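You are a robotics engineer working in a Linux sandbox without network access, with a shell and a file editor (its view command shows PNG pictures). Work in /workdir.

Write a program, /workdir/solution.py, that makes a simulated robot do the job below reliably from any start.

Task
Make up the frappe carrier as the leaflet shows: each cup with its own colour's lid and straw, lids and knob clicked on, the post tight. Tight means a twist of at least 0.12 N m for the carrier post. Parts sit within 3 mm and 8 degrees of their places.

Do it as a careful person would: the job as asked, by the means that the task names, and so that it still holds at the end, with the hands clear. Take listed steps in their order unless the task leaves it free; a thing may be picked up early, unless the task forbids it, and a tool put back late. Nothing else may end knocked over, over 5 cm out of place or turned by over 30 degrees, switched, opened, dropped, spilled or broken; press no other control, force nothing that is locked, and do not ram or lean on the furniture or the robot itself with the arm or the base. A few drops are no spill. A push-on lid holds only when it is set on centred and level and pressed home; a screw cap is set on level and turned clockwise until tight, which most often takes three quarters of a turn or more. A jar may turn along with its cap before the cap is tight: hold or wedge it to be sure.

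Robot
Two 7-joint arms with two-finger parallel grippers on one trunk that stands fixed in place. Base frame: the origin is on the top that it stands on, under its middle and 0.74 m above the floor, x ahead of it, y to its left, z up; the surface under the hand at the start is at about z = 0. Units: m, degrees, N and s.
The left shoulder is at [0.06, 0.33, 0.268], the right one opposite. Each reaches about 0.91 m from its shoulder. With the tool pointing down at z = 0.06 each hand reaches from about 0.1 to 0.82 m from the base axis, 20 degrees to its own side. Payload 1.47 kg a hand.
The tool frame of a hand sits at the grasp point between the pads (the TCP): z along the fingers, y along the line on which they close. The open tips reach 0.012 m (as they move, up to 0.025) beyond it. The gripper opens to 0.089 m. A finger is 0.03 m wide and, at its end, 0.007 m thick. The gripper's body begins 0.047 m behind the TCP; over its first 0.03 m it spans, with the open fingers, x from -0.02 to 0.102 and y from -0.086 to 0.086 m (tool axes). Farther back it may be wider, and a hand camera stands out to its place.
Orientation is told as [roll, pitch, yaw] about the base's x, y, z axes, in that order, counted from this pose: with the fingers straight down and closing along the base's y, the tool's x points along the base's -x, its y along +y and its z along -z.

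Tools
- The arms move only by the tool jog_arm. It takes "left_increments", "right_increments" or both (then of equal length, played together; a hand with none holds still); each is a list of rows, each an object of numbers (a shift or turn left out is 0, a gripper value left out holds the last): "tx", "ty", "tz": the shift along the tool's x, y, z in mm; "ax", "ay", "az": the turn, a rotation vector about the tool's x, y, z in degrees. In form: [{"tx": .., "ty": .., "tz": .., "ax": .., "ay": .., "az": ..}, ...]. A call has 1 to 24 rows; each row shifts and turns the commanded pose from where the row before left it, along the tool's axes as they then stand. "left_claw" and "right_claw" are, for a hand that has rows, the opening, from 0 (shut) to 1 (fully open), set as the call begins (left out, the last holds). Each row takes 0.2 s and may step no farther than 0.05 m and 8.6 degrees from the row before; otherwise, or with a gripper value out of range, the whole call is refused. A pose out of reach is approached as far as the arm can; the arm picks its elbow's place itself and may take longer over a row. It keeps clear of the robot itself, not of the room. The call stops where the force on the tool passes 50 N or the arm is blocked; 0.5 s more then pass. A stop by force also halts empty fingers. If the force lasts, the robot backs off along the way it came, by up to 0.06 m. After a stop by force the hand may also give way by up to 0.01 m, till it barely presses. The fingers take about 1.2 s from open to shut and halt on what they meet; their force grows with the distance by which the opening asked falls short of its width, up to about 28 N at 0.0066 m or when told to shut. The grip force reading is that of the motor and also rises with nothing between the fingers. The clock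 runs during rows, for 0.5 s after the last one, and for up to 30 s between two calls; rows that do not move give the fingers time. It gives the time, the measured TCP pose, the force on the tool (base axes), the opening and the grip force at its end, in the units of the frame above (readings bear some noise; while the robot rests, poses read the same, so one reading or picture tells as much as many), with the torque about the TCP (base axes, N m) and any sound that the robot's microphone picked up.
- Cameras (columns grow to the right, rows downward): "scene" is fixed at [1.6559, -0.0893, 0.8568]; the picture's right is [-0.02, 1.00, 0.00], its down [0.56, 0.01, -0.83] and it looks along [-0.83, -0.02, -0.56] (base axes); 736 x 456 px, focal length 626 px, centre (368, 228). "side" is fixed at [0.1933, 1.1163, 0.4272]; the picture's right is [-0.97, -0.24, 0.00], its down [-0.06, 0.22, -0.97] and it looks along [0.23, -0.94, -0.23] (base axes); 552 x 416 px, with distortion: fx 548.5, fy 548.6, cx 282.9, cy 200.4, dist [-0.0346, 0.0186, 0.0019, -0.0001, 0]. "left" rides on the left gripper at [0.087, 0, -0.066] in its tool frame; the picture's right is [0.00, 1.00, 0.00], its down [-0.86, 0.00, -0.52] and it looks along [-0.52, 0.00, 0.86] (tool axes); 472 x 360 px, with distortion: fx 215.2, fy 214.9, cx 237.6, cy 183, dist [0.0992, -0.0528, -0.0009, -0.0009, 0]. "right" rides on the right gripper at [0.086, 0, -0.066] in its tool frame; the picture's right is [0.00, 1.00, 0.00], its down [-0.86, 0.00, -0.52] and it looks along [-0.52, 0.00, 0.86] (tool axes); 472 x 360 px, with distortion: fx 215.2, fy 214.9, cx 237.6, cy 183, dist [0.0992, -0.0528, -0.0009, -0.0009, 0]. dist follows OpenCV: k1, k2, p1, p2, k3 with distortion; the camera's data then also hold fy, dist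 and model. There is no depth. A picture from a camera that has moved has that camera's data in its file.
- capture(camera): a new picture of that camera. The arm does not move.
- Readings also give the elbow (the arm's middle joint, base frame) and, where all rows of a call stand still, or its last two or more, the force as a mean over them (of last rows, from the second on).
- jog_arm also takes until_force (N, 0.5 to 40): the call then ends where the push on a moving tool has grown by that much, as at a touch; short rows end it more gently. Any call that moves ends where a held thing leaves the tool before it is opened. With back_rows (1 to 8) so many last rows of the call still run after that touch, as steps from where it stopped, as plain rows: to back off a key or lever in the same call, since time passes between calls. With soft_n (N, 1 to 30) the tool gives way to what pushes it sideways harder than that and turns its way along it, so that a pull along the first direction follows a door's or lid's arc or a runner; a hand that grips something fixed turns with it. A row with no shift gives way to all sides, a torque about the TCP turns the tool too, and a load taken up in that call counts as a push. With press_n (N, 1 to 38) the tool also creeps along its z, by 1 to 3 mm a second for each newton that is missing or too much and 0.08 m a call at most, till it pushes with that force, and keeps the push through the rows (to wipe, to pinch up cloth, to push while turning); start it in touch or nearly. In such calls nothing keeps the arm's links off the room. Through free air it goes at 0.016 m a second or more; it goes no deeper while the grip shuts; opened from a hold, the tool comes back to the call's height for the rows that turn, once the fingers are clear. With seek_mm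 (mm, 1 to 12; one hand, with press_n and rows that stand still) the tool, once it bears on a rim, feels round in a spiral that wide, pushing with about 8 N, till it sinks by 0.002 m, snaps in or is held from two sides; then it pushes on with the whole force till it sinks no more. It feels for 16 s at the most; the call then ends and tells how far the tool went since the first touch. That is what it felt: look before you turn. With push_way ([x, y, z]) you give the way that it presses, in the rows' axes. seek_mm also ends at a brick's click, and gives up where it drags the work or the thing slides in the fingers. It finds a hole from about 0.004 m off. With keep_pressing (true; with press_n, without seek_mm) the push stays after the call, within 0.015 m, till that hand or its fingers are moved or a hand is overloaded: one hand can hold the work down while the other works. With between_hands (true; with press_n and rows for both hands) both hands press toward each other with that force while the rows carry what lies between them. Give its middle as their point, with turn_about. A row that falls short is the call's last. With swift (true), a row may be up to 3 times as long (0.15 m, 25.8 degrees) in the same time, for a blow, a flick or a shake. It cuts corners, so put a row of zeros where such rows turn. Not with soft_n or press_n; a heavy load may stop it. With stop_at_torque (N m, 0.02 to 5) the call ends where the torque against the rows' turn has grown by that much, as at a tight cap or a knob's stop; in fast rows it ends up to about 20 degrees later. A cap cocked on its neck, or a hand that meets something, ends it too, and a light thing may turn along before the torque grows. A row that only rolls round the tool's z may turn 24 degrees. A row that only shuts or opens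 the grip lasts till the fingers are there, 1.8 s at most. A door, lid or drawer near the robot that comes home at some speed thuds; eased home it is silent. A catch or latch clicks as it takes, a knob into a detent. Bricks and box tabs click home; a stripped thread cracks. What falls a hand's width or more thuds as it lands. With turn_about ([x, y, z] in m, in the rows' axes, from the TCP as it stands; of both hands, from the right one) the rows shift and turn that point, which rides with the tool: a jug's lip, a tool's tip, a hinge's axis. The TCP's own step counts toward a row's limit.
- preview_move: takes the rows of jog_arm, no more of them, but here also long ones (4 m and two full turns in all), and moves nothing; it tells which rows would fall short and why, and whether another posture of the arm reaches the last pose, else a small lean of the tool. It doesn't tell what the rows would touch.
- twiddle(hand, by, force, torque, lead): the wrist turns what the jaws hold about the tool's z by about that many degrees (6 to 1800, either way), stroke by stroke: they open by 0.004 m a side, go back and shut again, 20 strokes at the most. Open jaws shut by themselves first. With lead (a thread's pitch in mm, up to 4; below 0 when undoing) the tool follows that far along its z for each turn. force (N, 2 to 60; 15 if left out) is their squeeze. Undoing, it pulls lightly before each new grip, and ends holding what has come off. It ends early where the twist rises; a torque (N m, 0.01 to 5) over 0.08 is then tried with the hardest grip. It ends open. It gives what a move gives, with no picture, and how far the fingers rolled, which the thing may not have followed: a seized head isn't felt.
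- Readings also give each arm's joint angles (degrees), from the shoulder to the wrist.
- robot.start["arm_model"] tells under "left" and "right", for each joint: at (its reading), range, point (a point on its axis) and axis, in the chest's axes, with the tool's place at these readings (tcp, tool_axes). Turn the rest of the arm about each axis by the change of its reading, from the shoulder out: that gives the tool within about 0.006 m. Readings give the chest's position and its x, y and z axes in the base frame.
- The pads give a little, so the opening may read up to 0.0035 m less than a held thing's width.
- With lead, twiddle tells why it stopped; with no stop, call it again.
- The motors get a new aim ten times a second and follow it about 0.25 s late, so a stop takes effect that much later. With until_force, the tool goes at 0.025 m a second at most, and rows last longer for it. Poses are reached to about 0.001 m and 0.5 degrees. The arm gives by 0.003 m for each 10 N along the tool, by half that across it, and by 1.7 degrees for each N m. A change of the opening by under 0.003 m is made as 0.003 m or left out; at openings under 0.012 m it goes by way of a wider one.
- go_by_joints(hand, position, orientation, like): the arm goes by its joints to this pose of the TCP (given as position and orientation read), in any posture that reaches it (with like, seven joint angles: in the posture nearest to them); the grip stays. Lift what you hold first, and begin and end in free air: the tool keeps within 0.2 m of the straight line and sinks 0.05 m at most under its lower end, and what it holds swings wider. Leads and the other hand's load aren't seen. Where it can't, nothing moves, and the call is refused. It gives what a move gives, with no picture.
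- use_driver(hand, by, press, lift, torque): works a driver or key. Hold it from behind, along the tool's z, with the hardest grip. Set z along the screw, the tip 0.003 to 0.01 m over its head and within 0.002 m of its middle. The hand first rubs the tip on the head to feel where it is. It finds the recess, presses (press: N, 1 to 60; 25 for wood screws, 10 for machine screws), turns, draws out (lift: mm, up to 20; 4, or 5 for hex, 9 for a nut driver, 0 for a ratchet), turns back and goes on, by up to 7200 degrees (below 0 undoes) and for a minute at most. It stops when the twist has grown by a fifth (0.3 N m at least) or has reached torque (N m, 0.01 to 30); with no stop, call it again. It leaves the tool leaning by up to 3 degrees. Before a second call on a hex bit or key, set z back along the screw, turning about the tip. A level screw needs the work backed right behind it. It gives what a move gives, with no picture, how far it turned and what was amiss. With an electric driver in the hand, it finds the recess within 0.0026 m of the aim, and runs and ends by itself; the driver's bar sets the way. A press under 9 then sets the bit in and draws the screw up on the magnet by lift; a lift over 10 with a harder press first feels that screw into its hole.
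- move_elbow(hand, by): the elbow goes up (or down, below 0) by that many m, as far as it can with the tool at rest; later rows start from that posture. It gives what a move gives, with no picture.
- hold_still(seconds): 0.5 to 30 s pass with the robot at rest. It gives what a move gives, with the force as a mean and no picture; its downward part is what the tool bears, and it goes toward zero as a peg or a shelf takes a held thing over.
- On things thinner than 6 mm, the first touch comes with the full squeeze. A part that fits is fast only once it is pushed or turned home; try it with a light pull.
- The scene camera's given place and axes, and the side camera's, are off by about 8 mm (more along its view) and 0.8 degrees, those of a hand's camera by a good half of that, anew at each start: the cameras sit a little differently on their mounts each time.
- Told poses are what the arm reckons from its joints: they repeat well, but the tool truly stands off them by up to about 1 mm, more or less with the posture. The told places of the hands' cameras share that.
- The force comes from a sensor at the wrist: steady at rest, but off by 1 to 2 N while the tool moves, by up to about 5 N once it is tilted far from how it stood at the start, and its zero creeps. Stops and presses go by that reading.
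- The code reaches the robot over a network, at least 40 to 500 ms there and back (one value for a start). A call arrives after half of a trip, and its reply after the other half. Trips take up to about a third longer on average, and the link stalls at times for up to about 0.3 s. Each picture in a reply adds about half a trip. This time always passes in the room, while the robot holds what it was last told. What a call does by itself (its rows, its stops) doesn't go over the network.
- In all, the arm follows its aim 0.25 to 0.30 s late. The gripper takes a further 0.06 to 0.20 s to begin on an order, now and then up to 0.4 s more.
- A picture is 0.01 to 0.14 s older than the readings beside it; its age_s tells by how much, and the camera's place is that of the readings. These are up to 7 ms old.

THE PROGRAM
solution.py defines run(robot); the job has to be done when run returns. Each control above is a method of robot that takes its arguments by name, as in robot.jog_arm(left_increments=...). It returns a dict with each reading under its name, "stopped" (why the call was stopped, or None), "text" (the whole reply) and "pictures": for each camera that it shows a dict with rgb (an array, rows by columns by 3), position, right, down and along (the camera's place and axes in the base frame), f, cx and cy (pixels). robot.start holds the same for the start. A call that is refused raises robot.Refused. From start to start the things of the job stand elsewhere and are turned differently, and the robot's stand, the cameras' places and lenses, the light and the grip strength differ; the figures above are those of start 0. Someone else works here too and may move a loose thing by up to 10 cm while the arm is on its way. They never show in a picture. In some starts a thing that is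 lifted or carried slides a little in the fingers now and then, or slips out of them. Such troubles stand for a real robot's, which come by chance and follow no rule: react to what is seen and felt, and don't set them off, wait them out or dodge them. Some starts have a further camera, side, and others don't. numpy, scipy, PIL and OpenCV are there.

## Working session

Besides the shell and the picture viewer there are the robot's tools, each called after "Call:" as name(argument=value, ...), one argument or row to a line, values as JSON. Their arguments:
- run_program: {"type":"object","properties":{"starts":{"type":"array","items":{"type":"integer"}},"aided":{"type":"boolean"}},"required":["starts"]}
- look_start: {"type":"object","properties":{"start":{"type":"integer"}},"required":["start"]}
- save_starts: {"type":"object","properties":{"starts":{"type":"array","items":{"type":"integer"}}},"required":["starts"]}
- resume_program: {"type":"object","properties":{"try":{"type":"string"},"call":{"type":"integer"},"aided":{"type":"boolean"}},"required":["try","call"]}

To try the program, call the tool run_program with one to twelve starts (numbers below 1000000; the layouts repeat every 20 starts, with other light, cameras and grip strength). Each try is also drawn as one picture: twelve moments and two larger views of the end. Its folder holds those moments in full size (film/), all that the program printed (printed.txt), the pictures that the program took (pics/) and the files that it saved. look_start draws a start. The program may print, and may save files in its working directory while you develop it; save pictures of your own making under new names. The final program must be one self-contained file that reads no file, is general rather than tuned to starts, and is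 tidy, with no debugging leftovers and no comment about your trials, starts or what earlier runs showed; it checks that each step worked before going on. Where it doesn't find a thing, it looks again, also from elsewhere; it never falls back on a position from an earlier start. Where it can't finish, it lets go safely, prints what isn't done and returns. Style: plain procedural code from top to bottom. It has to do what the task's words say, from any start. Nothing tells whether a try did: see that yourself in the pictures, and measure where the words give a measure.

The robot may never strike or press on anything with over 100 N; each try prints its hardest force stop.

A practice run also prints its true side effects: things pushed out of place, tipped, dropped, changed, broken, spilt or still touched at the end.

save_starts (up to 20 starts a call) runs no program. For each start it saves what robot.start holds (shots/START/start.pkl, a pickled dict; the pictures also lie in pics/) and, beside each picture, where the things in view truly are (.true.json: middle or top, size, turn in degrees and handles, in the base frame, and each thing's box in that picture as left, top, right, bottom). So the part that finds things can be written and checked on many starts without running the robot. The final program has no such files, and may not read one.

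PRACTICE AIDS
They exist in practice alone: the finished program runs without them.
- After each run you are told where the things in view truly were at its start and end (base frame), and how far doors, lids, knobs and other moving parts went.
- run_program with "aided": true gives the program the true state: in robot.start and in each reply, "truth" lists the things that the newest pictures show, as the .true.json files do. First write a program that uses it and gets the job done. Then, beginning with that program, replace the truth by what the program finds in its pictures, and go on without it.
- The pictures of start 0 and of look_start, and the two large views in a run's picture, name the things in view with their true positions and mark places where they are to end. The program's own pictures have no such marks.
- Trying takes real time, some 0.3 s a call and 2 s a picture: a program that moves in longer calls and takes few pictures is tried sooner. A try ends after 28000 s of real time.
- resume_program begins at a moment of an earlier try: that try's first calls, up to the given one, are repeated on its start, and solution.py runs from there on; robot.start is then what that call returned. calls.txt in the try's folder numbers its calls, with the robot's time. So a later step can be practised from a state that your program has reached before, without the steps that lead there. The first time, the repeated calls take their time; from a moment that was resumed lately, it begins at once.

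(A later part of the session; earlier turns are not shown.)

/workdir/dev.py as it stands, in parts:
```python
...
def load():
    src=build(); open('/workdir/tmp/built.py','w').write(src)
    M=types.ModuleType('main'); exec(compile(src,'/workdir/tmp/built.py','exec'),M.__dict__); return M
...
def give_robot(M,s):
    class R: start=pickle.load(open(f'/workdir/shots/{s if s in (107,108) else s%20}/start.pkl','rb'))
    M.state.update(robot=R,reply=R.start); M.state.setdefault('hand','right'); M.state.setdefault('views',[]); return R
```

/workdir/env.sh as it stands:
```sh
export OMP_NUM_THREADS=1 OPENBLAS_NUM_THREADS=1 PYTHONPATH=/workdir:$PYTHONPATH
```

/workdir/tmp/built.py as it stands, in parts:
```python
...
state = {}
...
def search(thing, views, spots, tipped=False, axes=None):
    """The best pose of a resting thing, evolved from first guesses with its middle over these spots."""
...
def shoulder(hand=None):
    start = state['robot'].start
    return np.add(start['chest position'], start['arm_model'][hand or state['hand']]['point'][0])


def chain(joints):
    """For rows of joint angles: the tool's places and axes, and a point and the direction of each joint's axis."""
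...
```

```bash
cd /workdir; sed -n 300,560p src/e_job.py; cat dev.py; cat wrap.py
```

```text
    edge, hinge = lid['p'] + rings(SHAPES['lid'], lid['a'])[1, 0], unit(np.cross(lid['a'], UP))
    poses = []
    for share in np.linspace(0.05, 1, 16):
        arm = turned(hinge * np.radians(tilt(lid['a']) - 25) * share) @ (pivot - edge)
        back = turned(-0.4 * share * swing(turn, place)[:3])
        poses.append((edge + arm + back @ (place - pivot) - 0.0015 * UP, back @ turn))
    follow(poses, until_force=22)


def set_down(thing, stop=None):
    """Leaves the held part at a free spot; a little above it if the fingers reach lower than the part."""
    for short, (p, a, settled) in itertools.product((0, 0.015), ([stop] if stop else []) + resting_poses(thing, obstacles())):
        if carry(thing, p + short * UP, a, 0.025):
            measure_grip(thing, look())
            follow([aim(thing, p + (short + 0.012) * UP, a)], step=0.005, until_force=4)
            follow([aim(thing, p - 0.005 * UP, a)], step=0.0015, until_force=2.5)
            if tilt(a) > settled + 60:
                lay_flat(thing)
            let_go(thing)
            axis = leaning(settled, np.arctan2(a[1], a[0]))
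            thing.update(p=rest(thing, middle(thing)[None, :2], axis[None], relief(thing))[0], a=axis, last=p)
            return
    raise RuntimeError(f"there is no free spot for the {thing['name']}")


def line_up(thing):
    """Brings the held part right over its seat, going by pictures of both; False if the grip doesn't allow it."""
    clear = {'lid': 0.035, 'knob': 0.035, 'straw': 0.085}.get(thing['kind'], 0.014)
    for _ in range(5):
        p, depth = goal(thing)
        if tilt(-thing['held'][1]) > LEANS[thing['kind']] or not carry(thing, p, UP, depth + clear):
            return False
        if thing['kind'] == 'straw':  # Its foot would not show against the lid.
            follow([aim(thing, thing['p'] + 0.018 * unit(sight_line(thing['p']) * [1, 1, 0]), UP)], step=0.006, until_force=4)
        view, expected = look(), thing['p']
        held = measure_grip(thing, view)
        measure_carrier([view])
        if seat_of(thing):
            fit(seat_of(thing), [view], (0.0015, 0.0015, 1e-4, 1e-4, 1e-4, 1e-4))
        change = np.linalg.norm(goal(thing)[0] - p) + np.linalg.norm(thing['p'] - expected)
        if held > 0.3 and change < 0.005 and tilt(thing['a']) < 4:
            return True
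    return False


def feel_for_seat(thing):
    """Dips the held part where its seat most likely is, until it goes in; returns that place, or None.

    Each touch rules out the places near it, and on a chamfer its height tells how far off the seat is.
    """
    (p, depth), (play, chamfer), side = goal(thing), SEATS[thing['kind']], tool_pose()[1][:, 1]
    grid = np.mgrid[-0.008:0.008:65j, -0.008:0.008:65j].transpose(1, 2, 0)
    seats = p + grid @ [np.cross(side, UP), side]
    belief, levels, above = (1 + np.sum((grid / (0.0016, 0.0009)) ** 2, 2)) ** -2, [], depth
    for _ in range(14):
        fits = 0.02 + np.exp(-0.5 * len(levels) * np.var(levels, 0) / 0.0003 ** 2) if levels else 1
        spot = seats.reshape(-1, 3)[np.argmax(cv2.GaussianBlur(belief * fits, (0, 0), play / 0.0004))]
        for height, step in ((0.008, 0.005), (0.003, 0.002)):
            follow([aim(thing, spot + (max(above, depth) + height) * UP, UP)], step=step, until_force=4)
        follow([aim(thing, spot + (depth - 0.008) * UP, UP)], step=0.0012, until_force=3)
        above = load()['p'][2] - p[2]
        if above < depth + (0.004 if thing['kind'] == 'lid' else -0.004):
            return spot
        if above > depth + 0.012:
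            break
        if not chamfer and not levels:  # The foot lies nearer or farther on the line of sight than was thought.
            sight = sight_line(thing['p'])
            seats = seats + (above - depth) * sight * [1, 1, 0] / min(sight[2], -0.5)
        misses = np.linalg.norm((seats - thing['p'])[..., :2], axis=2)
        belief = belief * (1 - 0.98 * np.exp(-(misses / play) ** 4))
        levels.append(above - np.minimum(misses, play + chamfer) * (chamfer > 0))
    return None


def lower(thing):
    """Lets the held part down into its seat; tells whether it went far enough."""
    spot = feel_for_seat(thing)
    if spot is None:
        return False
    touched = thing['kind'] == 'straw' and follow([aim(thing, spot + 0.008 * UP, UP)], step=0.005, until_force=4)
    if not touched and not follow([aim(thing, spot - 0.004 * UP, UP)], step=0.0012, until_force=3) and thing['kind'] in FASTENED:
        return False
    return load()['p'][2] - spot[2] < {'lid': 0.012, 'straw': 0.06}.get(thing['kind'], 0.007)


def press():
    """Pushes down, harder each time, until a click is heard; tells whether one was."""
    for force in (13, 20, 28, 36):
        if not state['clicked']:
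            rise(-0.006 - 0.0006 * force, step=0.0012, until_force=force)
    rise(min(0.012, max(0, reading('contact_force')[2]) * 0.0003), step=0.003)
    return state['clicked']


def press_knob(knob):
    """Pushes the knob home with the shut fingers: it takes more than the pads can hold it against."""
    turn = upright_tool(swing(*tool_pose()[::-1])[3])
    touch = knob['p'] + (size(knob)[1] + finger_reach(0)) * UP
    expect(follow([(touch + 0.03 * UP, turn)], step=0.01, claw=0))
    set_gap(0)
    follow([(touch - 0.005 * UP, turn)], step=0.002, until_force=3)
    home = press()
    expect(rise(0.06, step=0.012, claw=knob['gap']))
    return home


def tighten(post):
    """Screws the held post down until the wrist feels it tight; the fingers end open."""
    load()
    post['held'] = None
    for turn in (1000, 120, 120, 120, 120, 120, 120):
        stopped = str(call('twiddle', hand=state['hand'], by=turn, lead=1.25, torque=0.17)['stopped'])
        if 'torque asked' in stopped or 'nothing' in stopped:
            break
    return 'torque asked' in stopped


def measure_seat(thing, views):
    """Measures a part that was let go at its goal; tells how well it fits there."""
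    measure_carrier(views[-1:])
    p = goal(thing)[0]
    thing['p'], thing['a'] = p, UP
    fit(thing, views, (0.003, 0.003, 0.001, 0.01, 0.01, 0.01), (4, 3, 2, 1.5))
    if np.linalg.norm(thing['p'] - p) > 0.004 or tilt(thing['a']) > 5 or thing['kind'] in ('post', 'knob'):
        thing['p'], thing['a'] = p, UP
    return match(thing, views)[0]


def sits(thing):
    """Looks whether a part stands in its place; where a picture leaves a doubt, from more sides."""
    views, thing['placed'] = [look()], True
    while measure_seat(thing, views) < PLAIN[thing['kind']]:
        if len(views) == 3:
            thing.update(score=match(thing, views)[0], placed=False)
            return not has_moved(thing, views, 0.12, 0.45) and thing['score'] > 0.6 * PLAIN[thing['kind']]
        views.append(look_at(middle(thing), 0.22, views))
    return True


def put_in(thing):
    """Puts the held part in its place and makes it fast; False if it has to be gripped anew first."""
    kind = thing['kind']
    for _ in range(3):
        if not line_up(thing):
            return False
        state['clicked'] = False
        if lower(thing) and (kind != 'lid' or press()):
            break
        print(f"The {thing['name']} did not go in; trying again.")
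        expect(rise(goal(thing)[1] + 0.01, step=0.008))
    else:
        return False
    foot, axis = thing['held']
    in_line = tilt(-axis) < 4 and np.linalg.norm(np.cross(foot, axis)) < 0.004
    fast = kind == 'lid' or kind == 'post' and in_line and tighten(thing)
    let_go(thing)
    if fast or kind == 'knob' and press_knob(thing):
        thing['placed'] = True
        measure_seat(thing, [look()])
    elif kind not in ('post', 'knob'):
        thing['placed'] = sits(thing)
    return True


def recover():
    """After a mishap: frees the hand, keeping a part that it still holds, and looks for one that fell."""
    thing = load()
    call('hold_still', seconds=1)
    if not thing:
        set_gap(reading('finger_gap') + 0.012)
        back_off(np.clip(0.25 - reading('position')[2], 0.02, 0.07))
    elif reading('finger_gap') > 0.4 * thing['width']:
        back_off(0.04)
    else:
        thing['held'], thing['moved'] = None, state['count']
        over_seat = thing is state['due'] and np.linalg.norm((thing['p'] - goal(thing)[0])[:2]) < 0.012
        rise(0.05, step=0.02, claw=thing['gap'])
        seated = over_seat and sits(thing)
        thing['placed'] = seated and thing['kind'] not in FASTENED
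        if not seated:
            seek(thing)


def give_up():
    """Leaves a part that the hand still holds at a free spot, or else on what is below it."""
    thing = load()
    try:
        if thing:
            set_down(thing)
    except TROUBLES:
        if load():
            rise(-reading('position')[2], step=0.005, until_force=3)
            let_go(thing)


def bring(thing):
    """Brings one part to its place, by way of free spots where the grip has to change."""
    mishap = False
    for _ in range(14):
        state['due'] = thing
        try:
            if mishap:
                mishap = False
                recover()
            else:
                stop = None if load() else take(thing)
                if stop or load() is not thing or state['hand'] == 'left':
                    set_down(load(), stop)
                elif not put_in(thing):
                    set_down(thing)
                    look_over()
        except TROUBLES as trouble:
            print(f"{thing['name']}: {trouble}")
            mishap = True
        if thing['placed'] or not mishap and next_part()['kind'] != thing['kind']:
            break
    give_up()


def next_part():
    """The part whose turn it is: of the first kind that isn't done, the one tried least. None if all are in place."""
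    waiting = [thing for kind in SHAPES for thing in things.values() if thing['kind'] == kind and not thing['placed']]
    return min((thing for thing in waiting if thing['kind'] == waiting[0]['kind']), key=lambda thing: thing['tries'], default=None)


def look_over():
    """Looks from three sides whether all that was put in is still in place; what was fastened can't be mended."""
    views = look_from_sides(on_carrier(0, 0, 0.06), 0.3, lowest=0.25)
    review(views)
    for thing in filter(is_fast, parts()):
        score, sight = match(thing, views)
        if sight > 1.5 and score < 0.1:
            thing.update(placed=False, tries=TRIES)


def run(robot):
    state.update(robot=robot, reply=robot.start, count=0, views=[], barred=[], fixtures=list(STAND), clicked=False,
                 mount={name: np.zeros(6) for name in ('left', 'right', 'scene')},
                 white={name: np.array([133.0, 122.0, 110.0]) for name in ('left', 'right', 'scene')})
    list_things()
    try:
        for state['hand'] in ('right', 'left'):
            rise(max(0, 0.4 - reading('position')[2]))
        park()
        state['hand'] = 'right'
        go_by_joints(*ready_pose())
        survey()
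        while next_part() and next_part()['tries'] < TRIES:
            thing = next_part()
            thing['tries'] += 1
            bring(thing)
            if not next_part():
                look_over()
        travel(*ready_pose())
    except TROUBLES as trouble:
        print(f'Stopping: {trouble}')
    missing = [thing['name'] for thing in things.values() if thing['kind'] in SHAPES and not thing['placed']]
    print('Not done: ' + ', '.join(missing) if missing else 'All parts are in place.')
import sys,glob,pickle,time,types,json
sys.path.insert(0,'/workdir')
import numpy as np, cv2
from tools import sheet,truth,start
np.set_printoptions(precision=4,suppress=True,linewidth=200)
def build():
    return ''.join(open(f).read() for f in sorted(glob.glob('/workdir/src/[a-z]_*.py')))
def load():
    src=build(); open('/workdir/tmp/built.py','w').write(src)
    M=types.ModuleType('main'); exec(compile(src,'/workdir/tmp/built.py','exec'),M.__dict__); return M
def tool_of(M,pic):
    C=np.stack([pic['right'],pic['down'],pic['along']],1)
    s,c=np.sin(np.radians(31)),np.cos(np.radians(31))
    Ct=np.array([[0,1,0],[-c,0,-s],[-s,0,c]]).T
    R=C@Ct.T
    return np.array(pic['position'])-R@[0.086,0,-0.066],R
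def survey_views(M,run):
    return [M.make_view(h,r['pictures'][h],tool_of(M,r['pictures'][h]) if h!='scene' else None,0.0887) for h,r in pickle.load(open(f'/workdir/runs/{run}/log.pkl','rb')) if h!='left']
def draw(M,view,ths,sc=2,cov=None):
    o=cv2.resize(np.clip(view['image'][:,:,::-1]*1.2,0,255).astype(np.uint8),None,fx=sc,fy=sc,interpolation=cv2.INTER_CUBIC)
    for t in ths:
        if t['p'] is None or t['kind']=='rack': continue
        X,T,w,paints=M.outline(t['kind'],t['p'][None],t['a'][None],M.camera(view)[0],120 if t['kind'] in M.SHAPES else 300)
        uv=M.project(view,X); hid=M.sample(M.cover(view,t),uv,9)[0]<X[0,:,2]
        for (x,y),k,h in zip(uv[0,:-len(paints)],w[0],hid):
            if k>0 and abs(x)<2000 and abs(y)<2000: cv2.circle(o,(int(round((x+0.5)*sc-0.5)),int(round((y+0.5)*sc-0.5))),1 if sc>2 else 0,(0,255,0) if h else (255,0,255),-1)
    if cov is not None:
        m=cv2.resize((M.cover(view,cov)>5).astype(np.uint8),None,fx=sc,fy=sc); o[cv2.morphologyEx(m,cv2.MORPH_GRADIENT,np.ones((2,2)))>0]=(0,255,255)
    return o
def true_for(M,t,T):
    key={'cup':t['colour']+' frappe cup','straw':t['colour']+' drinking straw','pot':'milk portion pot','tin':t['name'],'knob':'carrying knob','post':'carrier post'}.get(t['kind'])
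    c=[x for x in T if x['name']==key]
    if not c or t['p'] is None: return None
    return min(c,key=lambda x:np.linalg.norm(x['centre']-M.middle(t)))
def pic_of(run,n,hand='right'):
    from PIL import Image
    import os
    f=sorted([x for x in glob.glob(f'/workdir/runs/{run}/pics/*.png') if not os.path.basename(x).startswith('000')],key=lambda x:int(os.path.basename(x).split('_')[0]))[n-1]
    d=json.load(open(f[:-3]+'json')); d['rgb']=np.array(Image.open(f).convert('RGB')); return d
def snaps(run): return pickle.load(open(f'/workdir/runs/{run}/snaps.pkl','rb'))
def restore(M,run,s):
    import copy
    th,mount,white,fx=copy.deepcopy(s['pre']); M.things.clear(); M.things.update(th); M.state.update(mount=mount,white=white,fixtures=fx,hand=s['hand'])
    upgrade(M)
    v=M.make_view(s['hand'],pic_of(run,s.get('k',s['number']),s['hand']),s['tool'],s['gap']); v['number']=s['number']
    for t in M.parts():
        if t.get('held'): v['load']=M.slices(t)
    return v
def all_views(M,run,upto=99):
    import os
    n=len([x for x in glob.glob(f'/workdir/runs/{run}/pics/*.png') if not os.path.basename(x).startswith('000')]); out=[]
    for k in range(2,min(n,upto)+1):
        p=pic_of(run,k)
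        if p['rgb'].shape[1]!=472: continue
        v=M.make_view('right',p,tool_of(M,p),0.0887); v['number']=k; out.append(v)
    return out
def load_state(M,run,which=0):
    f=sorted(glob.glob(f'/workdir/runs/{run}/state_*.pkl'),key=lambda x:int(x.split('_')[-1][:-4]))[which]
    th,st=pickle.load(open(f,'rb')); M.things.clear(); M.things.update(th); M.state.update(st); upgrade(M)
def upgrade(M):
    for t in M.things.values():
        for k,v in dict(held=None,placed=False,score=0,moved=0,studied=0,faint=False,tries=0).items(): t.setdefault(k,v)
        if t['kind']=='post': t['colour']='steel'
        if t['kind']=='pot': t.setdefault('well',M.POT_WELLS[int(t['name'][-1])-1])
def give_robot(M,s):
    class R: start=pickle.load(open(f'/workdir/shots/{s if s in (107,108) else s%20}/start.pkl','rb'))
    M.state.update(robot=R,reply=R.start); M.state.setdefault('hand','right'); M.state.setdefault('views',[]); return R
# dev wrapper: runs the built program with logging (not part of the final program)
import os
os.environ['OMP_NUM_THREADS']=os.environ['OPENBLAS_NUM_THREADS']='1'
import copy,sys,time,pickle,traceback,types,builtins
sys.path.insert(0,'/workdir')
import numpy as np, cv2
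cv2.setNumThreads(1)
import dev
def make(src):
    M=types.ModuleType('main'); open('built.py','w').write(src); exec(compile(src,'built.py','exec'),M.__dict__); return M
def run_logged(robot,src,entry=None,drop=0,MOST=1,CAP=2600):
    rng=np.random.default_rng()
    M=make(src); TX=open('texts.txt','w',buffering=1); SN=[]; M.log=lambda *a: log(*a); F=open('log.txt','w',buffering=1); D={'depth':0,'truth':[],'n':0,'t0':time.time(),'view':None}
    def log(*a): print(f"{D['n']:4d} {M.state.get('reply',{}).get('clock',0):6.1f}"+' '*D['depth'],*a,file=F)
    def short(x):
        if isinstance(x,dict): return x.get('name') or 'v%s'%x.get('number')
        if isinstance(x,np.ndarray): return str(x.round(4).tolist()) if x.size<=3 else '..'
        if isinstance(x,(tuple,list)): return '('+','.join(short(y) for y in x[:4])+')'
        if isinstance(x,(float,np.floating)): return '%.4f'%x
        return str(x)
    class R:
        start=robot.start; Refused=robot.Refused
        def __getattr__(s,name):
            def f(**k):
                h=M.state.get('hand'); rows=k.get(str(h)+'_increments') or []; t=M.load() if rows else None
                if t and len(rows)>=6 and 'until_force' not in k and D.get('in_travel') and t.get('injected',0)<MOST and rng.random()<(drop.get(t['kind'],drop['else']) if drop else 0):
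                    t['injected']=t.get('injected',0)+1; i=int(rng.integers(1,len(rows)-2))
                    robot.jog_arm(**{h+'_increments':rows[:i]})
                    robot.jog_arm(**{h+'_increments':rows[i:i+3],h+'_claw':min(1,(t['width']+0.012)/0.089)}); D['n']+=2
                    k={h+'_increments':[{}],h+'_claw':0}; log('INJECT',t['name'])
                try: r=getattr(robot,name)(**k)
                finally: D['n']+=1
                if name=='capture': D['truth']=r.get('truth',[]) or []; return r
                TX.write('%d %s\n'%(D['n'],' | '.join(l for l in r['text'].split('\n') if not l.startswith(('left_','right_','chest','clock')))))
                h=M.state['hand']; rows=k.get(h+'_increments')
                log('>',name,len(rows) if rows else '',{a:round(b,2) for a,b in k.items() if isinstance(b,(int,float))} or '',r[h+'_position'],r[h+'_orientation'],'gap',r[h+'_finger_gap'],'F',r[h+'_contact_force'],'q',[round(x) for x in r[h+'_joint angles']],r.get('heard') or '',('STOP '+r['stopped']) if r['stopped'] else '')
                return r
            return f
    def err(t):
        if t['p'] is None or t['kind'] not in M.SHAPES: return ''
        q=dev.true_for(M,t,D['truth']) if D['truth'] else None
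        o=f"p {t['p'].round(4)} tilt {M.tilt(t['a']):.1f}"
        if t.get('held'): o+=f" held {(t['held'][0]*1000).round(1)} {np.degrees(np.arctan2(-t['held'][1][0],-t['held'][1][2])):.1f}"
        return o+(f" ERR {((M.middle(t)-q['centre'])*1000).round(1)} true tilt {q['tilt']}" if q else '')
    def wrap(name,pic=False):
        g=getattr(M,name)
        def f(*a,**k):
            if name not in QUIET: log(name,*[short(x) for x in a[:2]])
            if pic or name=='look_at': pre=copy.deepcopy((M.things,M.state['mount'],M.state['white'],M.state['fixtures']))
            D['depth']+=1; t0=time.process_time()
            try: r=g(*a,**k)
            finally: D['depth']-=1
            t=a[0] if a and isinstance(a[0],dict) and 'kind' in a[0] else None; extra=''
            if name=='look': D['view']=r; D['vn']=D['n']; D['k']=D.get('k',0)+1; return r
            if pic and D['view'] is not None and D['view']['tool']:
                v=D['view']; c=t or M.things['carrier']
                if c['p'] is not None: extra='m %.2f/%.1f v%d'%(*M.match(c,[v]),v['number'])
                if name=='measure_carrier': extra+=f" c {c['p'][:2].round(4)} {np.degrees(np.arctan2(c['a'][1],c['a'][0])):.2f}"
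                SN.append(dict(what=name,name=c['name'],n=D['vn'],k=D['k'],number=v['number'],hand=v['hand'],tool=v['tool'],gap=v['gap'],pre=pre,truth=D['truth'])); pickle.dump(SN,open('snaps.pkl','wb'))
                cv2.imwrite('v%03d.jpg'%v['number'],dev.draw(M,v,M.things.values(),2),[1,88])
            log('=',name,short(r),t['name'] if t else '',err(t) if t else '',extra,'cpu %.1f'%(time.process_time()-t0) if time.process_time()-t0>2 else '')
            if name=='survey':
                log('mount',{h:(m*1000).round(1).tolist() for h,m in M.state['mount'].items()},M.state['white'])
                try: D['truth']=D['all']
                except KeyError: pass
                for x in M.things.values(): log('  ',x['name'],'%.2f'%x.get('score',0),err(x) or short((x['p'],x['a'])))
            if name in('survey','bring') or name=='plan' and r is None:
                keep={k:v for k,v in M.state.items() if k not in('robot','views','reply')}
                pickle.dump((M.things,keep),open('state_%d.pkl'%D['n'],'wb'))
                if name=='bring': log('CHECKPOINT',D['n'],t['name'])
            return r
        setattr(M,name,f)
    QUIET={'look','adopt','measure_grip','measure_carrier','plan','measure_seat','sits','locate','find'}
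    for n in 'survey seek take plan set_down line_up lower feel_for_seat press press_knob sits calibrate give_up tighten put_in recover bring adopt look look_at find look_over go_ready has_moved in_the_way grip'.split():
        if hasattr(M,n): wrap(n)
    for n in 'locate measure_grip measure_carrier measure_seat study'.split(): wrap(n,True)
    tr=M.travel
    def travel(*a,**k):
        D['in_travel']=1
        try: return tr(*a,**k)
        finally: D['in_travel']=0
    M.travel=travel
    br=M.bring; tk=M.take
    class Abort(Exception): pass
    def take(t):
        if drop and (M.state['reply']['clock']-D['t_part']>480 or D['noway']>=2): raise Abort
        try: return tk(t)
        except RuntimeError as e:
            D['noway']+='no way' in str(e) or 'nowhere' in str(e); raise
    M.take=take
    def bring(t):
        D['t_part']=M.state['reply']['clock']; D['noway']=0; below=M.seat_of(t)
        if drop and D['t_part']>CAP: raise RuntimeError('dev time cap')
        try:
            if not(below and below.get('failed')): br(t)
        except Abort: pass
        except Exception:
            log(traceback.format_exc()); builtins.print(traceback.format_exc()[-400:])
            M.give_up()
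        if not t['placed'] and drop:
            log('FAILED',t['name']); builtins.print('FAILED',t['name']); t['placed']=t['failed']=True
            if t['p'] is None: t['p'],t['a']=np.array([-0.2,0.7,0]),M.UP
    M.bring=bring
    if drop and drop.get('force'):
        names=['knob','milk pot 2','milk pot 4','sugar tin','coffee tin','red straw','red cup','blue lid']; pick=[rng.choice(names[:5]) if rng.random()<drop['force'] else None,rng.choice(names[1:]) if rng.random()<drop['force'] else None]
        ch=M.choose_hand
        def choose_hand(t):
            if t['name']==pick[0]:
                w=M.plan_with('left',t)
                if w: log('FORCE left'); M.change_to('left'); D['forced']=t; return w
            if t['name']==pick[1] and t is M.state['due']: pick[1]=None; log('FORCE aside'); return None
            return ch(t)
        M.choose_hand=choose_hand; sd=M.set_down
        def set_down(t,*a):
            if t['name']==pick[0]: pick[0]=None
            return sd(t,*a)
        M.set_down=set_down
    rv=M.review
    def review(views,target=None):
        rv(views,target)
        if len(views)>1: log('REVIEW',' '.join('%s %.2f/%.1f'%(t['name'].replace('milk ',''),*M.match(t,views)) for t in M.parts() if t['placed'] and not t.get('failed')))
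    M.review=review
    D['all']=robot.start.get('truth') or []
    def pr(*a):
        log('PRINT',*a)
        if not drop or 'slipped' not in a[0]: builtins.print(*a)
    M.print=pr
    try: (entry or (lambda M,r:M.run(r)))(M,R())
    except Exception: log(traceback.format_exc()); builtins.print(traceback.format_exc()[-600:])
    import resource; log('END cpu %.0f real %.0f rss %.0f'%(time.process_time(),time.time()-D['t0'],resource.getrusage(0).ru_maxrss/1000))
```

```bash
cd /workdir; . ./env.sh; ls runs | sed 's/_start.*//' | sort | uniq -c | tr '\n' ' '; echo; grep -h "= measure_seat.*straw" runs/0[12]*/log.txt | awk '{print $5}' | sort -n | awk '{a[NR]=$1} END{print NR; for(i=1;i<=30;i++) printf "%s ", a[i]; print ""}'; grep -H "= measure_seat.*straw" runs/0[12]*/log.txt | awk '$5<0.4' | cut -c1-200 | tail -50
```

```text
      1 002       1 003       3 004       1 005      12 006       2 007       6 008       1 009       6 010       1 011       8 012       4 013      12 014      12 015       4 016      12 017      12 018       1 019       2 020       1 022      12 023 
186
0.1284 0.1284 0.1284 0.1284 0.1284 0.1284 0.1284 0.1284 0.1284 0.1284 0.1284 0.1284 0.1284 0.1284 0.1284 0.1284 0.1284 0.1715 0.1890 0.2011 0.2282 0.2295 0.2498 0.2542 0.2551 0.2652 0.2739 0.2742 0.2751 0.2782 
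```

```bash
cd /workdir; . ./env.sh; grep -H "= lower.*straw" runs/0[12]*/log.txt | awk '{print $5}' | sort | uniq -c; grep -H "= lower.*straw" runs/0[12]*/log.txt | python3 -c "
import sys,re
zs=[]
for l in sys.stdin:
    m=re.search(r'p \[\s*(\S+)\s+(\S+)\s+(\S+?)\s*\]',l); z=float(m.group(3)); zs.append(z)
    if z>0.03: print(l[:190].rstrip())
print(len(zs))
"; cat tmp/p8.py
```

```text
     10 False
      2 True
    195 lower
runs/010_start14/log.txt:  90  247.8   = lower 0.1136 blue straw p [ 0.4419 -0.0987  0.1316] tilt 0.5 held [ -0.6  -2.1 153.5] -0.0 ERR [ -1.   -7.3 -15.4] true tilt 0
runs/010_start14/log.txt: 100  266.9   = lower 0.1081 blue straw p [ 0.4423 -0.1001  0.1261] tilt 0.5 held [ -9.2  -1.7 156.2] -4.4 ERR [ -5.9  -6.5 -22.9] true tilt 4
runs/010_start14/log.txt: 108  282.4   = lower 0.0965 blue straw p [ 0.443  -0.0981  0.1145] tilt 0.8 held [ -8.9  -1.5 156.2] -4.3 ERR [ -6.2  -7.1 -35.5] true tilt 5
runs/010_start14/log.txt: 116  299.0   = lower 0.1101 blue straw p [ 0.4418 -0.102   0.1281] tilt 0.2 held [ -8.   -1.7 156.2] -4.0 ERR [ -6.2  -8.8 -20.9] true tilt 5
runs/010_start14/log.txt: 123  313.0   = lower 0.1104 blue straw p [ 0.4411 -0.1012  0.1284] tilt 0.3 held [ -7.1  -1.2 156.2] -3.6 ERR [ -6.4  -7.  -20.6] true tilt 4
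runs/010_start14/log.txt: 130  326.9   = lower 0.1102 blue straw p [ 0.4431 -0.1016  0.1282] tilt 0.1 held [ -6.1  -0.7 156.4] -3.2 ERR [ -5.   -6.5 -21.8] true tilt 4
runs/010_start14/log.txt: 138  342.6   = lower 0.1104 blue straw p [ 0.441  -0.1016  0.1284] tilt 0.4 held [ -5.5  -1.2 156.5] -2.9 ERR [ -6.5  -7.5 -20.6] true tilt 4
runs/010_start14/log.txt: 145  356.5   = lower 0.1103 blue straw p [ 0.4423 -0.1019  0.1283] tilt 0.1 held [ -6.2  -1.5 156.5] -3.1 ERR [ -3.8  -5.8 -20.7] true tilt 3
runs/010_start14/log.txt: 152  370.4   = lower 0.1098 blue straw p [ 0.4414 -0.101   0.1278] tilt 0.2 held [ -6.4  -1.4 156.6] -3.2 ERR [ -6.4  -6.1 -21.2] true tilt 3
runs/010_start3/log.txt:  88  220.1   = lower 0.0996 red straw p [ 0.4713 -0.2012  0.1176] tilt 0.1 held [-11.5   0.2 154.1] -4.6 ERR [ -5.7 -13.1 -30.4] true tilt 5
runs/010_start3/log.txt:  96  235.2   = lower 0.1000 red straw p [ 0.4727 -0.2012  0.118 ] tilt 0.2 held [ -8.2   0.1 154.2] -3.4 ERR [ -8.6 -10.  -29. ] true tilt 5
runs/010_start3/log.txt: 103  247.8   = lower 0.1133 red straw p [ 0.4706 -0.2015  0.1313] tilt 0.2 held [ -6.2  -0.6 154.2] -2.6 ERR [ -9.2  -9.4 -16.7] true tilt 4
runs/010_start3/log.txt: 111  264.0   = lower 0.1133 red straw p [ 0.4721 -0.202   0.1313] tilt 0.3 held [ -4.6  -0.5 154.4] -2.0 ERR [ -7.   -8.7 -14.7] true tilt 3
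runs/010_start3/log.txt: 118  277.7   = lower 0.1136 red straw p [ 0.4719 -0.2012  0.1316] tilt 0.3 held [ -3.4  -0.3 154.4] -1.6 ERR [ -6.4  -7.3 -14.4] true tilt 2
runs/010_start3/log.txt: 130  298.3   = lower 0.0933 red straw p [ 0.4721 -0.2002  0.1113] tilt 0.3 held [-18.6   0.7 156.8] -8.8 ERR [ -9.1 -10.6 -40.7] true tilt 9
runs/012_start23/log.txt: 462 1079.5   = lower False yellow straw p [ 0.5395 -0.1369  0.1318] tilt 0.3 held [ -8.6  -1.3 154. ] -3.3 ERR [  2.7   0.8 -85.2] true tilt 3
runs/012_start25/log.txt: 643 1444.2   = lower False yellow straw p [ 0.534  -0.14    0.1322] tilt 0.2 held [ -9.2  -1.3 153.8] -3.7 ERR [ -0.1   0.7 -85.8] true tilt 4
runs/015_start46/log.txt: 691 1864.6   = lower False yellow straw p [ 0.5743 -0.1094  0.0312] tilt 0.3 held [-127.4    0.8    9.3] -90.1 ERR [  21.   -33.8 -175.8] true tilt 1
runs/015_start46/log.txt: 725 1926.8   = lower False yellow straw p [ 0.5759 -0.1082  0.0313] tilt 0.2 held [-127.5    1.2    9.4] -90.0 ERR [  21.6  -31.3 -174.7] true tilt 1
runs/015_start46/log.txt: 768 2002.5   = lower False yellow straw p [ 0.5737 -0.11    0.0317] tilt 0.5 held [-126.7    1.6    9.3] -90.0 ERR [  21.   -34.6 -175.3] true tilt 1
runs/015_start46/log.txt: 810 2078.3   = lower False yellow straw p [ 0.5729 -0.1116  0.0317] tilt 0.5 held [-126.9    1.5    9.2] -90.0 ERR [  20.4  -34.3 -173.3] true tilt 1
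runs/015_start46/log.txt: 850 2150.8   = lower False yellow straw p [ 0.5761 -0.1104  0.0313] tilt 0.4 held [-127.2    1.6    9.1] -90.0 ERR [  20.6  -33.4 -175.7] true tilt 1
runs/015_start46/log.txt: 891 2223.8   = lower False yellow straw p [ 0.5742 -0.1081  0.0317] tilt 0.1 held [-127.1    1.5    9.1] -90.0 ERR [  21.2  -31.  -175.3] true tilt 1
runs/015_start46/log.txt: 924 2286.7   = lower False yellow straw p [ 0.5731 -0.1106  0.0314] tilt 0.3 held [-127.2    1.7    9.2] -90.0 ERR [  20.3  -33.3 -174.6] true tilt 1
runs/015_start46/log.txt: 961 2353.6   = lower False yellow straw p [ 0.5748 -0.1095  0.032 ] tilt 0.4 held [-126.4    1.6    9. ] -90.0 ERR [  21.3  -32.7 -174. ] true tilt 1
runs/015_start46/log.txt:1001 2424.5   = lower False yellow straw p [ 0.5761 -0.1096  0.0315] tilt 0.3 held [-126.8    1.2    8.9] -90.0 ERR [  21.8  -33.9 -173.5] true tilt 1
runs/015_start46/log.txt:1031 2482.9   = lower False yellow straw p [ 0.5726 -0.1082  0.0322] tilt 0.4 held [-126.6    1.1    8.9] -90.0 ERR [  19.   -31.5 -173.8] true tilt 1
runs/015_start46/log.txt:1071 2556.2   = lower False yellow straw p [ 0.5719 -0.1087  0.0323] tilt 0.0 held [-126.7    0.8    8.9] -90.0 ERR [  18.9  -31.7 -173.7] true tilt 1
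runs/015_start46/log.txt:1114 2631.7   = lower False yellow straw p [ 0.5739 -0.1104  0.0316] tilt 0.0 held [-126.8    0.8    9. ] -90.0 ERR [  19.9  -33.4 -174.4] true tilt 1
runs/015_start46/log.txt:1154 2704.3   = lower False yellow straw p [ 0.5748 -0.1099  0.0312] tilt 0.1 held [-127.1    1.     8.9] -89.9 ERR [  20.7  -33.  -174.8] true tilt 1
runs/015_start46/log.txt:1182 2758.9   = lower False yellow straw p [ 0.5724 -0.1081  0.0317] tilt 0.2 held [-127.     1.3    8.8] -89.9 ERR [  19.7  -30.2 -174.3] true tilt 1
runs/015_start46/log.txt:1219 2825.7   = lower False yellow straw p [ 0.5751 -0.1084  0.0314] tilt 0.1 held [-127.1    1.2    8.9] -89.9 ERR [  22.2  -31.5 -174.6] true tilt 1
runs/015_start46/log.txt:1243 2874.6   = lower False yellow straw p [ 0.5699 -0.1069  0.0325] tilt 0.1 held [-126.5    0.8    8.8] -89.9 ERR [  16.1  -30.9 -174.5] true tilt 1
runs/015_start46/log.txt:1280 2941.8   = lower False yellow straw p [ 0.5745 -0.1111  0.0312] tilt 0.2 held [-127.1    1.1    8.8] -89.9 ERR [  20.3  -34.  -174.8] true tilt 1
runs/015_start46/log.txt:1308 2996.5   = lower False yellow straw p [ 0.5738 -0.1091  0.0317] tilt 0.1 held [-126.8    0.8    8.8] -89.9 ERR [  19.7  -33.1 -174.3] true tilt 1
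runs/015_start47/log.txt: 680 1727.2   = lower False red straw p [ 0.5016 -0.16    0.1177] tilt 0.4 held [147.    0.7  20.4] 90.4 ERR [   8.4  -12.5 -100.3] true tilt 4
runs/015_start47/log.txt: 695 1756.1   = lower False red straw p [ 0.5    -0.1617  0.1183] tilt 0.4 held [146.7   1.   20.2] 90.4 ERR [   7.5  -15.5 -100.7] true tilt 3
runs/015_start47/log.txt: 710 1785.0   = lower False red straw p [ 0.5021 -0.1607  0.1168] tilt 0.4 held [147.6   0.8  19.6] 90.4 ERR [   7.9  -14.2 -102.2] true tilt 3
runs/023_start132/log.txt: 930 2450.1   = lower False yellow straw p [ 0.5682 -0.0985  0.1182] tilt 0.2 held [119.4   1.6  85.6] 60.1 ERR [  25.4  -14.7 -123.8] true tilt 8
runs/023_start134/log.txt: 559 1370.8   = lower False red straw p [ 0.5096 -0.1624  0.1191] tilt 0.3 held [ -1.4   1.2 150.6] -0.2 ERR [   5.4   13.2 -110.9] true tilt 0
runs/023_start134/log.txt: 568 1389.9   = lower False red straw p [ 0.5092 -0.1633  0.1193] tilt 0.2 held [ -1.5   1.3 150.5] -0.2 ERR [   5.2   12.4 -110.7] true tilt 0
runs/023_start134/log.txt: 577 1409.8   = lower False red straw p [ 0.5081 -0.1639  0.1194] tilt 0.5 held [ -1.5   1.  150.4] -0.2 ERR [   4.7   12.4 -110.6] true tilt 0
runs/023_start134/log.txt: 588 1436.5   = lower False red straw p [ 0.5093 -0.1632  0.1195] tilt 0.3 held [ -1.3   1.3 150.5] -0.2 ERR [   4.4   13.1 -110.5] true tilt 0
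runs/023_start134/log.txt: 597 1455.8   = lower False red straw p [ 0.5105 -0.163   0.1194] tilt 0.2 held [ -1.5   1.3 150.4] -0.2 ERR [   4.4   11.7 -110.6] true tilt 0
runs/023_start134/log.txt: 606 1475.6   = lower False red straw p [ 0.5094 -0.1632  0.1195] tilt 0.2 held [ -1.4   1.4 150.4] -0.2 ERR [   4.4   13.6 -111.5] true tilt 0
runs/023_start134/log.txt: 617 1501.9   = lower False red straw p [ 0.5102 -0.1626  0.1196] tilt 0.2 held [ -1.5   1.3 150.3] -0.2 ERR [   6.3   11.2 -110.4] true tilt 0
runs/023_start134/log.txt: 626 1521.5   = lower False red straw p [ 0.5097 -0.1647  0.1197] tilt 0.1 held [ -1.4   1.  150.3] -0.1 ERR [   2.7   11.5 -111.3] true tilt 0
runs/023_start134/log.txt: 635 1541.1   = lower False red straw p [ 0.5098 -0.1636  0.1198] tilt 0.2 held [ -1.6   1.  150. ] -0.1 ERR [   3.7   12.6 -110.2] true tilt 0
runs/023_start134/log.txt: 646 1567.1   = lower False red straw p [ 0.5098 -0.1631  0.12  ] tilt 0.1 held [ -1.7   1.3 149.9] -0.1 ERR [   3.7   12.9 -110. ] true tilt 0
runs/023_start134/log.txt: 655 1586.6   = lower False red straw p [ 0.5101 -0.1635  0.1198] tilt 0.2 held [ -1.5   1.3 150. ] -0.1 ERR [   4.8   11.6 -109.2] true tilt 0
runs/023_start134/log.txt: 664 1606.3   = lower False red straw p [ 0.5099 -0.1638  0.1198] tilt 0.1 held [ -1.5   1.3 150. ] -0.1 ERR [   5.9   11.3 -109.2] true tilt 0
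runs/023_start134/log.txt: 675 1633.0   = lower False red straw p [ 0.5107 -0.1633  0.1199] tilt 0.2 held [ -1.5   1.7 150. ] -0.1 ERR [   5.6   12.9 -110.1] true tilt 0
runs/023_start134/log.txt: 684 1652.5   = lower False red straw p [ 0.5099 -0.1635  0.119 ] tilt 0.1 held [ -1.6   1.2 151. ] -0.1 ERR [   5.    12.6 -111. ] true tilt 0
runs/023_start134/log.txt: 693 1672.1   = lower False red straw p [ 0.5103 -0.1627  0.1185] tilt 0.3 held [ -1.7   1.2 151. ] -0.1 ERR [   4.3   11.9 -111.5] true tilt 0
runs/023_start134/log.txt: 704 1697.2   = lower False red straw p [ 0.5108 -0.1637  0.1172] tilt 0.2 held [ -2.    1.6 152.5] -0.2 ERR [   6.7   11.6 -112.8] true tilt 0
runs/023_start134/log.txt: 713 1716.4   = lower False red straw p [ 0.5098 -0.1642  0.1175] tilt 0.2 held [ -2.4   1.1 152.2] -0.2 ERR [   5.8   11.1 -113.5] true tilt 1
runs/023_start134/log.txt: 722 1735.9   = lower False red straw p [ 0.5107 -0.1628  0.1177] tilt 0.2 held [ -2.4   1.6 152.1] -0.2 ERR [   3.5   12.1 -114.3] true tilt 0
runs/023_start139/log.txt: 582 1430.4   = lower False yellow straw p [ 0.499  -0.101   0.1222] tilt 0.1 held [135.7  -0.5  61.8] 74.8 ERR [  15.   -13.1 -104.8] true tilt 179
runs/023_start139/log.txt: 591 1450.3   = lower False yellow straw p [ 0.4984 -0.1009  0.123 ] tilt 0.4 held [135.1  -0.7  61.6] 74.8 ERR [  12.6  -13.4 -104. ] true tilt 179
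runs/023_start139/log.txt: 600 1470.0   = lower False yellow straw p [ 0.4989 -0.1007  0.1231] tilt 0.1 held [135.1  -1.1  61.6] 74.8 ERR [  13.1  -14.7 -103.9] true tilt 179
207
from dev import *
A=load(); B=types.ModuleType('main'); exec(compile(open('/workdir/tmp/final_v1.py').read(),'v1','exec'),B.__dict__)
for run in ('017_start61','017_start74'):
    for which in (0,1,2,6,8,12,14,16,17,18,19):
        o=[]
        for M in (A,B):
            load_state(M,run,which); give_robot(M,int(run[-2:])); M.state.update(barred=[],hand='right'); t=M.next_part()
            if not t or t['p'] is None: continue
            M.state['due']=t; t0=time.time(); w=M.plan(t); o.append((w[0].round(4).tolist(),w[3],w[4] is not None) if w else None); dt=time.time()-t0
        if o: print(run,which,t['name'],o[0]==o[1] or o,'%.1f'%dt)
print(len(A.holds('straw')[0]))
```

```bash
cd /workdir; . ./env.sh; grep -H "= measure_seat.*straw" runs/0[12]*/log.txt | python3 -c "
import sys,re
zs=[]
for l in sys.stdin:
    m=re.search(r'= measure_seat (\S+)',l); s=float(m.group(1)); zs.append(s)
    if s<0.42 and 'start46' not in l: print(l[5:190].rstrip())
import numpy as np; print(np.percentile(zs,[10,25,50,75,90]))
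"
cat > tmp/reach.py <<'E'
from dev import *
import re
M=load()
out=[]
for f in sorted(glob.glob('/workdir/runs/0[12]*/log.txt')):
    run=f.split('/')[-2]
    if run[:3] not in('015','017','023'): continue
    s=int(run.split('start')[1]); give_robot(M,s); M.state['hand']='right'
    L=open(f).read().split('\n'); best=0; shorts=[]
    for i,l in enumerate(L):
        m=re.search(r'> jog_arm.*?\[([^\]]*)\] \[([^\]]*)\] gap.* q \[([^\]]*)\]',l)
        if not m: continue
        q=np.array(eval(m.group(3)),float); p=np.array(eval(m.group(1)))
        pl,_,pts,_=M.chain(q[None])
        if np.linalg.norm(pl[0]-p)>0.03: continue
        d=np.linalg.norm(pts[0,5]-M.shoulder()); best=max(best,d)
        if any('fell short' in x for x in L[i+1:i+3]): shorts.append((round(d,3),int(q[3])))
    print(run,round(best,3),shorts[:6])
E
python3 tmp/reach.py
```

```text
012_start23/log.txt: 496 1145.8    = measure_seat 0.2751 yellow straw p [ 0.5359 -0.1382  0.0179] tilt 0.1 ERR [-0.  -0.3 -2.1] true tilt 3 m 0.28/0.4 v96
012_start24/log.txt: 491 1134.1    = measure_seat 0.4118 yellow straw p [ 0.5328 -0.1396  0.0181] tilt 0.2 ERR [-1.4 -1.6 -1.9] true tilt 3 m 0.41/0.4 v101
012_start27/log.txt: 562 1427.1    = measure_seat 0.3013 yellow straw p [ 0.5718 -0.103   0.018 ] tilt 0.1 ERR [-0.1 -0.2 -2. ] true tilt 3 m 0.30/0.4 v122
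012_start33/log.txt: 726 1613.2    = measure_seat 0.3570 yellow straw p [ 0.5707 -0.1026  0.0179] tilt 0.1 ERR [-0.2  1.3 -2.1] true tilt 2 m 0.36/0.4 v163
015_start43/log.txt: 663 1831.1    = measure_seat 0.3546 yellow straw p [ 0.5353 -0.1367  0.018 ] tilt 0.1 ERR [ 1.2  0.4 -2. ] true tilt 0 m 0.35/0.4 v154
015_start43/log.txt: 741 2038.8    = measure_seat 0.1284 green straw p [ 0.4711 -0.0729  0.018 ] tilt 0.0 ERR [ 1.1  0.1 -2. ] true tilt 0 m 0.13/0.0 v173
015_start44/log.txt: 829 2175.0    = measure_seat 0.1284 blue straw p [ 0.4061 -0.1368  0.0187] tilt 0.2 ERR [-1.1 -1.  -1.3] true tilt 0 m 0.13/0.0 v205
015_start45/log.txt: 859 2273.0    = measure_seat 0.1284 yellow straw p [ 0.5349 -0.1396  0.0183] tilt 0.1 ERR [ 0.9 -2.7 -1.7] true tilt 0 m 0.13/0.0 v213
015_start45/log.txt: 877 2313.1    = measure_seat 0.2295 green straw p [ 0.4702 -0.075   0.018 ] tilt 0.1 ERR [ 33.2 -21.9 -10. ] true tilt 2 m 0.23/0.4 v217
015_start45/log.txt: 879 2320.8    = measure_seat 0.1890 green straw p [ 0.4708 -0.075   0.018 ] tilt 0.1 ERR [ 33.7 -22.  -10. ] true tilt 2 m 0.14/0.4 v218 cpu 2.4
015_start45/log.txt: 882 2331.2    = measure_seat 0.1715 green straw p [ 0.4705 -0.0755  0.0183] tilt 0.1 ERR [ 33.4 -22.6  -9.7] true tilt 2 m 0.17/0.4 v219 cpu 2.1
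015_start45/log.txt: 968 2623.4    = measure_seat 0.4166 green straw p [ 0.4697 -0.0749  0.018 ] tilt 0.1 ERR [-0.4 -1.9 -2. ] true tilt 0 m 0.42/0.1 v247
015_start47/log.txt: 747 1878.3    = measure_seat 0.1284 red straw p [ 0.5059 -0.1674  0.0186] tilt 0.2 ERR [ 0.9 -1.7 -1.4] true tilt 0 m 0.13/0.0 v162
015_start47/log.txt: 931 2344.3    = measure_seat 0.1284 blue straw p [ 0.4381 -0.1016  0.0186] tilt 0.2 ERR [-0.1 -1.7 -1.4] true tilt 0 m 0.13/0.0 v203
015_start49/log.txt: 664 1816.5    = measure_seat 0.4014 yellow straw p [ 0.4983 -0.1028  0.018 ] tilt 0.1 ERR [-1.7  0.4 -2. ] true tilt 0 m 0.40/0.4 v157
015_start50/log.txt: 841 2275.4    = measure_seat 0.1284 blue straw p [ 0.3699 -0.1021  0.0186] tilt 0.2 ERR [-0.2 -1.3 -1.4] true tilt 0 m 0.13/0.0 v201
015_start53/log.txt: 808 2298.9    = measure_seat 0.4170 green straw p [ 0.5042 -0.0393  0.018 ] tilt 0.0 ERR [-0.8 -1.3 -2. ] true tilt 0 m 0.42/0.4 v218 cpu 2.2
015_start55/log.txt: 771 2018.2    = measure_seat 0.1284 blue straw p [ 0.44   -0.1022  0.0188] tilt 0.2 ERR [-1.2 -1.3 -1.2] true tilt 0 m 0.13/0.0 v183 cpu 2.2
023_start128/log.txt: 802 2013.4    = measure_seat 0.3778 yellow straw p [ 0.5313 -0.1376  0.018 ] tilt 0.0 ERR [ 0.3  1.5 -2. ] true tilt 0 m 0.38/0.4 v182
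023_start128/log.txt: 865 2160.0    = measure_seat 0.2011 green straw p [ 0.467  -0.0733  0.018 ] tilt 0.0 ERR [ 0.   1.7 -2. ] true tilt 179 m 0.20/0.1 v193 cpu 2.1
023_start128/log.txt: 948 2368.4    = measure_seat 0.1284 blue straw p [ 0.4044 -0.1336  0.0185] tilt 0.1 ERR [-1.7  1.5 -1.5] true tilt 0 m 0.13/0.0 v209
023_start130/log.txt: 740 2058.2    = measure_seat 0.1284 red straw p [ 0.4348 -0.1685  0.0182] tilt 0.1 ERR [-0.3 -0.5 -1.8] true tilt 0 m 0.13/0.0 v177
023_start131/log.txt: 790 1966.3    = measure_seat 0.1284 blue straw p [ 0.4049 -0.134   0.0181] tilt 0.2 ERR [-2.3  0.8 -1.9] true tilt 3 m 0.13/0.0 v179
023_start131/log.txt: 793 1975.7    = measure_seat 0.3656 blue straw p [ 0.4073 -0.1353  0.0175] tilt 0.2 ERR [ 0.3 -0.6 -2.5] true tilt 3 m 0.37/0.4 v180
023_start131/log.txt: 795 1982.6    = measure_seat 0.2652 blue straw p [ 0.4067 -0.135   0.018 ] tilt 0.3 ERR [-0.4 -0.4 -2. ] true tilt 3 m 0.19/0.4 v181
023_start134/log.txt: 513 1241.9    = measure_seat 0.2742 red straw p [ 0.5077 -0.1631  0.018 ] tilt 0.0 ERR [ 40.7   9.8 -10. ] true tilt 0 m 0.27/0.4 v116
023_start134/log.txt: 515 1249.1    = measure_seat 0.2739 red straw p [ 0.5081 -0.1632  0.018 ] tilt 0.0 ERR [ 41.1   9.8 -10. ] true tilt 0 m 0.26/0.4 v117 cpu 2.6
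023_start134/log.txt: 518 1260.2    = measure_seat 0.2551 red straw p [ 0.508  -0.1631  0.0182] tilt 0.0 ERR [41.  10.  -9.8] true tilt 0 m 0.21/0.4 v118
023_start134/log.txt: 749 1801.2    = measure_seat 0.4180 yellow straw p [ 0.5715 -0.101   0.018 ] tilt 0.2 ERR [ 0.4  0.2 -2. ] true tilt 0 m 0.42/0.4 v147
023_start134/log.txt: 887 2123.6    = measure_seat 0.1284 blue straw p [ 0.4463 -0.1001  0.0183] tilt 0.0 ERR [ 2.3 -0.2 -1.7] true tilt 1 m 0.13/0.0 v166
023_start134/log.txt: 890 2132.2    = measure_seat 0.3471 blue straw p [ 0.4461 -0.0997  0.0199] tilt 0.1 ERR [ 2.1  0.2 -0.1] true tilt 1 m 0.35/0.4 v167 cpu 2.3
023_start135/log.txt: 587 1578.8    = measure_seat 0.1284 red straw p [ 0.5066 -0.1658  0.0187] tilt 0.2 ERR [-0.2 -1.9 -1.3] true tilt 0 m 0.13/0.0 v132
023_start135/log.txt: 737 1983.6    = measure_seat 0.1284 blue straw p [ 0.4416 -0.0991  0.018 ] tilt 0.1 ERR [ 0.6 -1.2 -2. ] true tilt 0 m 0.13/0.0 v161
023_start136/log.txt: 711 2009.8    = measure_seat 0.4192 red straw p [ 0.5067 -0.1635  0.018 ] tilt 0.1 ERR [-0.4  1.4 -2. ] true tilt 0 m 0.42/0.3 v163
023_start136/log.txt: 859 2432.2    = measure_seat 0.1284 green straw p [ 0.5034 -0.0356  0.0183] tilt 0.1 ERR [ 0.4  3.5 -1.7] true tilt 0 m 0.13/0.0 v197
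023_start137/log.txt: 829 2356.8    = measure_seat 0.2498 blue straw p [ 0.4095 -0.1375  0.018 ] tilt 0.0 ERR [ 10.5 -33.5 -10. ] true tilt 5 m 0.25/0.4 v196
023_start137/log.txt: 831 2363.9    = measure_seat 0.2988 blue straw p [ 0.412  -0.1357  0.0177] tilt 0.3 ERR [ 13.4 -31.7 -10.3] true tilt 5 m 0.23/0.4 v197
023_start137/log.txt: 834 2375.0    = measure_seat 0.2542 blue straw p [ 0.4089 -0.1367  0.0184] tilt 0.1 ERR [  9.8 -32.6  -9.6] true tilt 5 m 0.26/0.4 v198
023_start138/log.txt: 738 1983.0    = measure_seat 0.1284 yellow straw p [ 0.4963 -0.1014  0.0186] tilt 0.1 ERR [-1.6  2.8 -1.4] true tilt 0 m 0.13/0.0 v170
023_start138/log.txt: 920 2561.5    = measure_seat 0.1284 blue straw p [ 0.3696 -0.1028  0.0178] tilt 0.0 ERR [-0.4 -2.8 -2.2] true tilt 0 m 0.13/0.0 v222
023_start139/log.txt: 702 1712.3    = measure_seat 0.4109 green straw p [ 0.4329 -0.0374  0.018 ] tilt 0.1 ERR [-1.   0.5 -2. ] true tilt 0 m 0.41/0.4 v140
023_start139/log.txt: 755 1842.7    = measure_seat 0.1284 blue straw p [ 0.3683 -0.0972  0.0189] tilt 0.2 ERR [-2.9  0.9 -1.1] true tilt 0 m 0.13/0.0 v150
[0.19505  0.440725 0.53435  0.6056   0.6511  ]
015_start41 0.64 []
015_start43 0.64 []
015_start44 0.632 []
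015_start45 0.649 []
015_start46 0.644 []
015_start47 0.649 [(np.float64(0.649), 20), (np.float64(0.649), 25), (np.float64(0.649), 25), (np.float64(0.649), 25), (np.float64(0.649), 23), (np.float64(0.649), 23)]
015_start48 0.643 []
015_start49 0.639 []
015_start50 0.647 []
015_start51 0.64 []
015_start53 0.649 [(np.float64(0.583), 75), (np.float64(0.649), 20)]
015_start55 0.642 []
017_start61 0.645 []
017_start62 0.641 []
017_start64 0.637 []
017_start66 0.64 []
017_start72 0.64 []
017_start73 0.649 [(np.float64(0.642), 39), (np.float64(0.648), 27), (np.float64(0.649), 24)]
017_start74 0.64 []
017_start75 0.636 []
017_start76 0.638 []
017_start77 0.64 []
017_start78 0.636 []
017_start79 0.639 []
023_start128 0.643 []
023_start129 0.649 [(np.float64(0.562), 83), (np.float64(0.649), 20), (np.float64(0.643), 39), (np.float64(0.649), 20), (np.float64(0.649), 21), (np.float64(0.627), 53)]
023_start130 0.649 [(np.float64(0.649), 24), (np.float64(0.649), 22)]
023_start131 0.64 []
023_start132 0.649 [(np.float64(0.619), 58), (np.float64(0.649), 25), (np.float64(0.649), 21), (np.float64(0.649), 21), (np.float64(0.649), 24), (np.float64(0.649), 26)]
023_start133 0.649 [(np.float64(0.649), 23), (np.float64(0.542), 90), (np.float64(0.649), 20)]
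023_start134 0.649 [(np.float64(0.519), 97), (np.float64(0.649), 21), (np.float64(0.63), 51), (np.float64(0.648), 28), (np.float64(0.595), 70), (np.float64(0.649), 22)]
023_start135 0.647 []
023_start136 0.637 [(np.float64(0.602), 67)]
023_start137 0.64 []
023_start138 0.639 []
023_start139 0.649 [(np.float64(0.554), 86), (np.float64(0.649), 20), (np.float64(0.619), 58), (np.float64(0.649), 21), (np.float64(0.649), 24), (np.float64(0.649), 24)]
```

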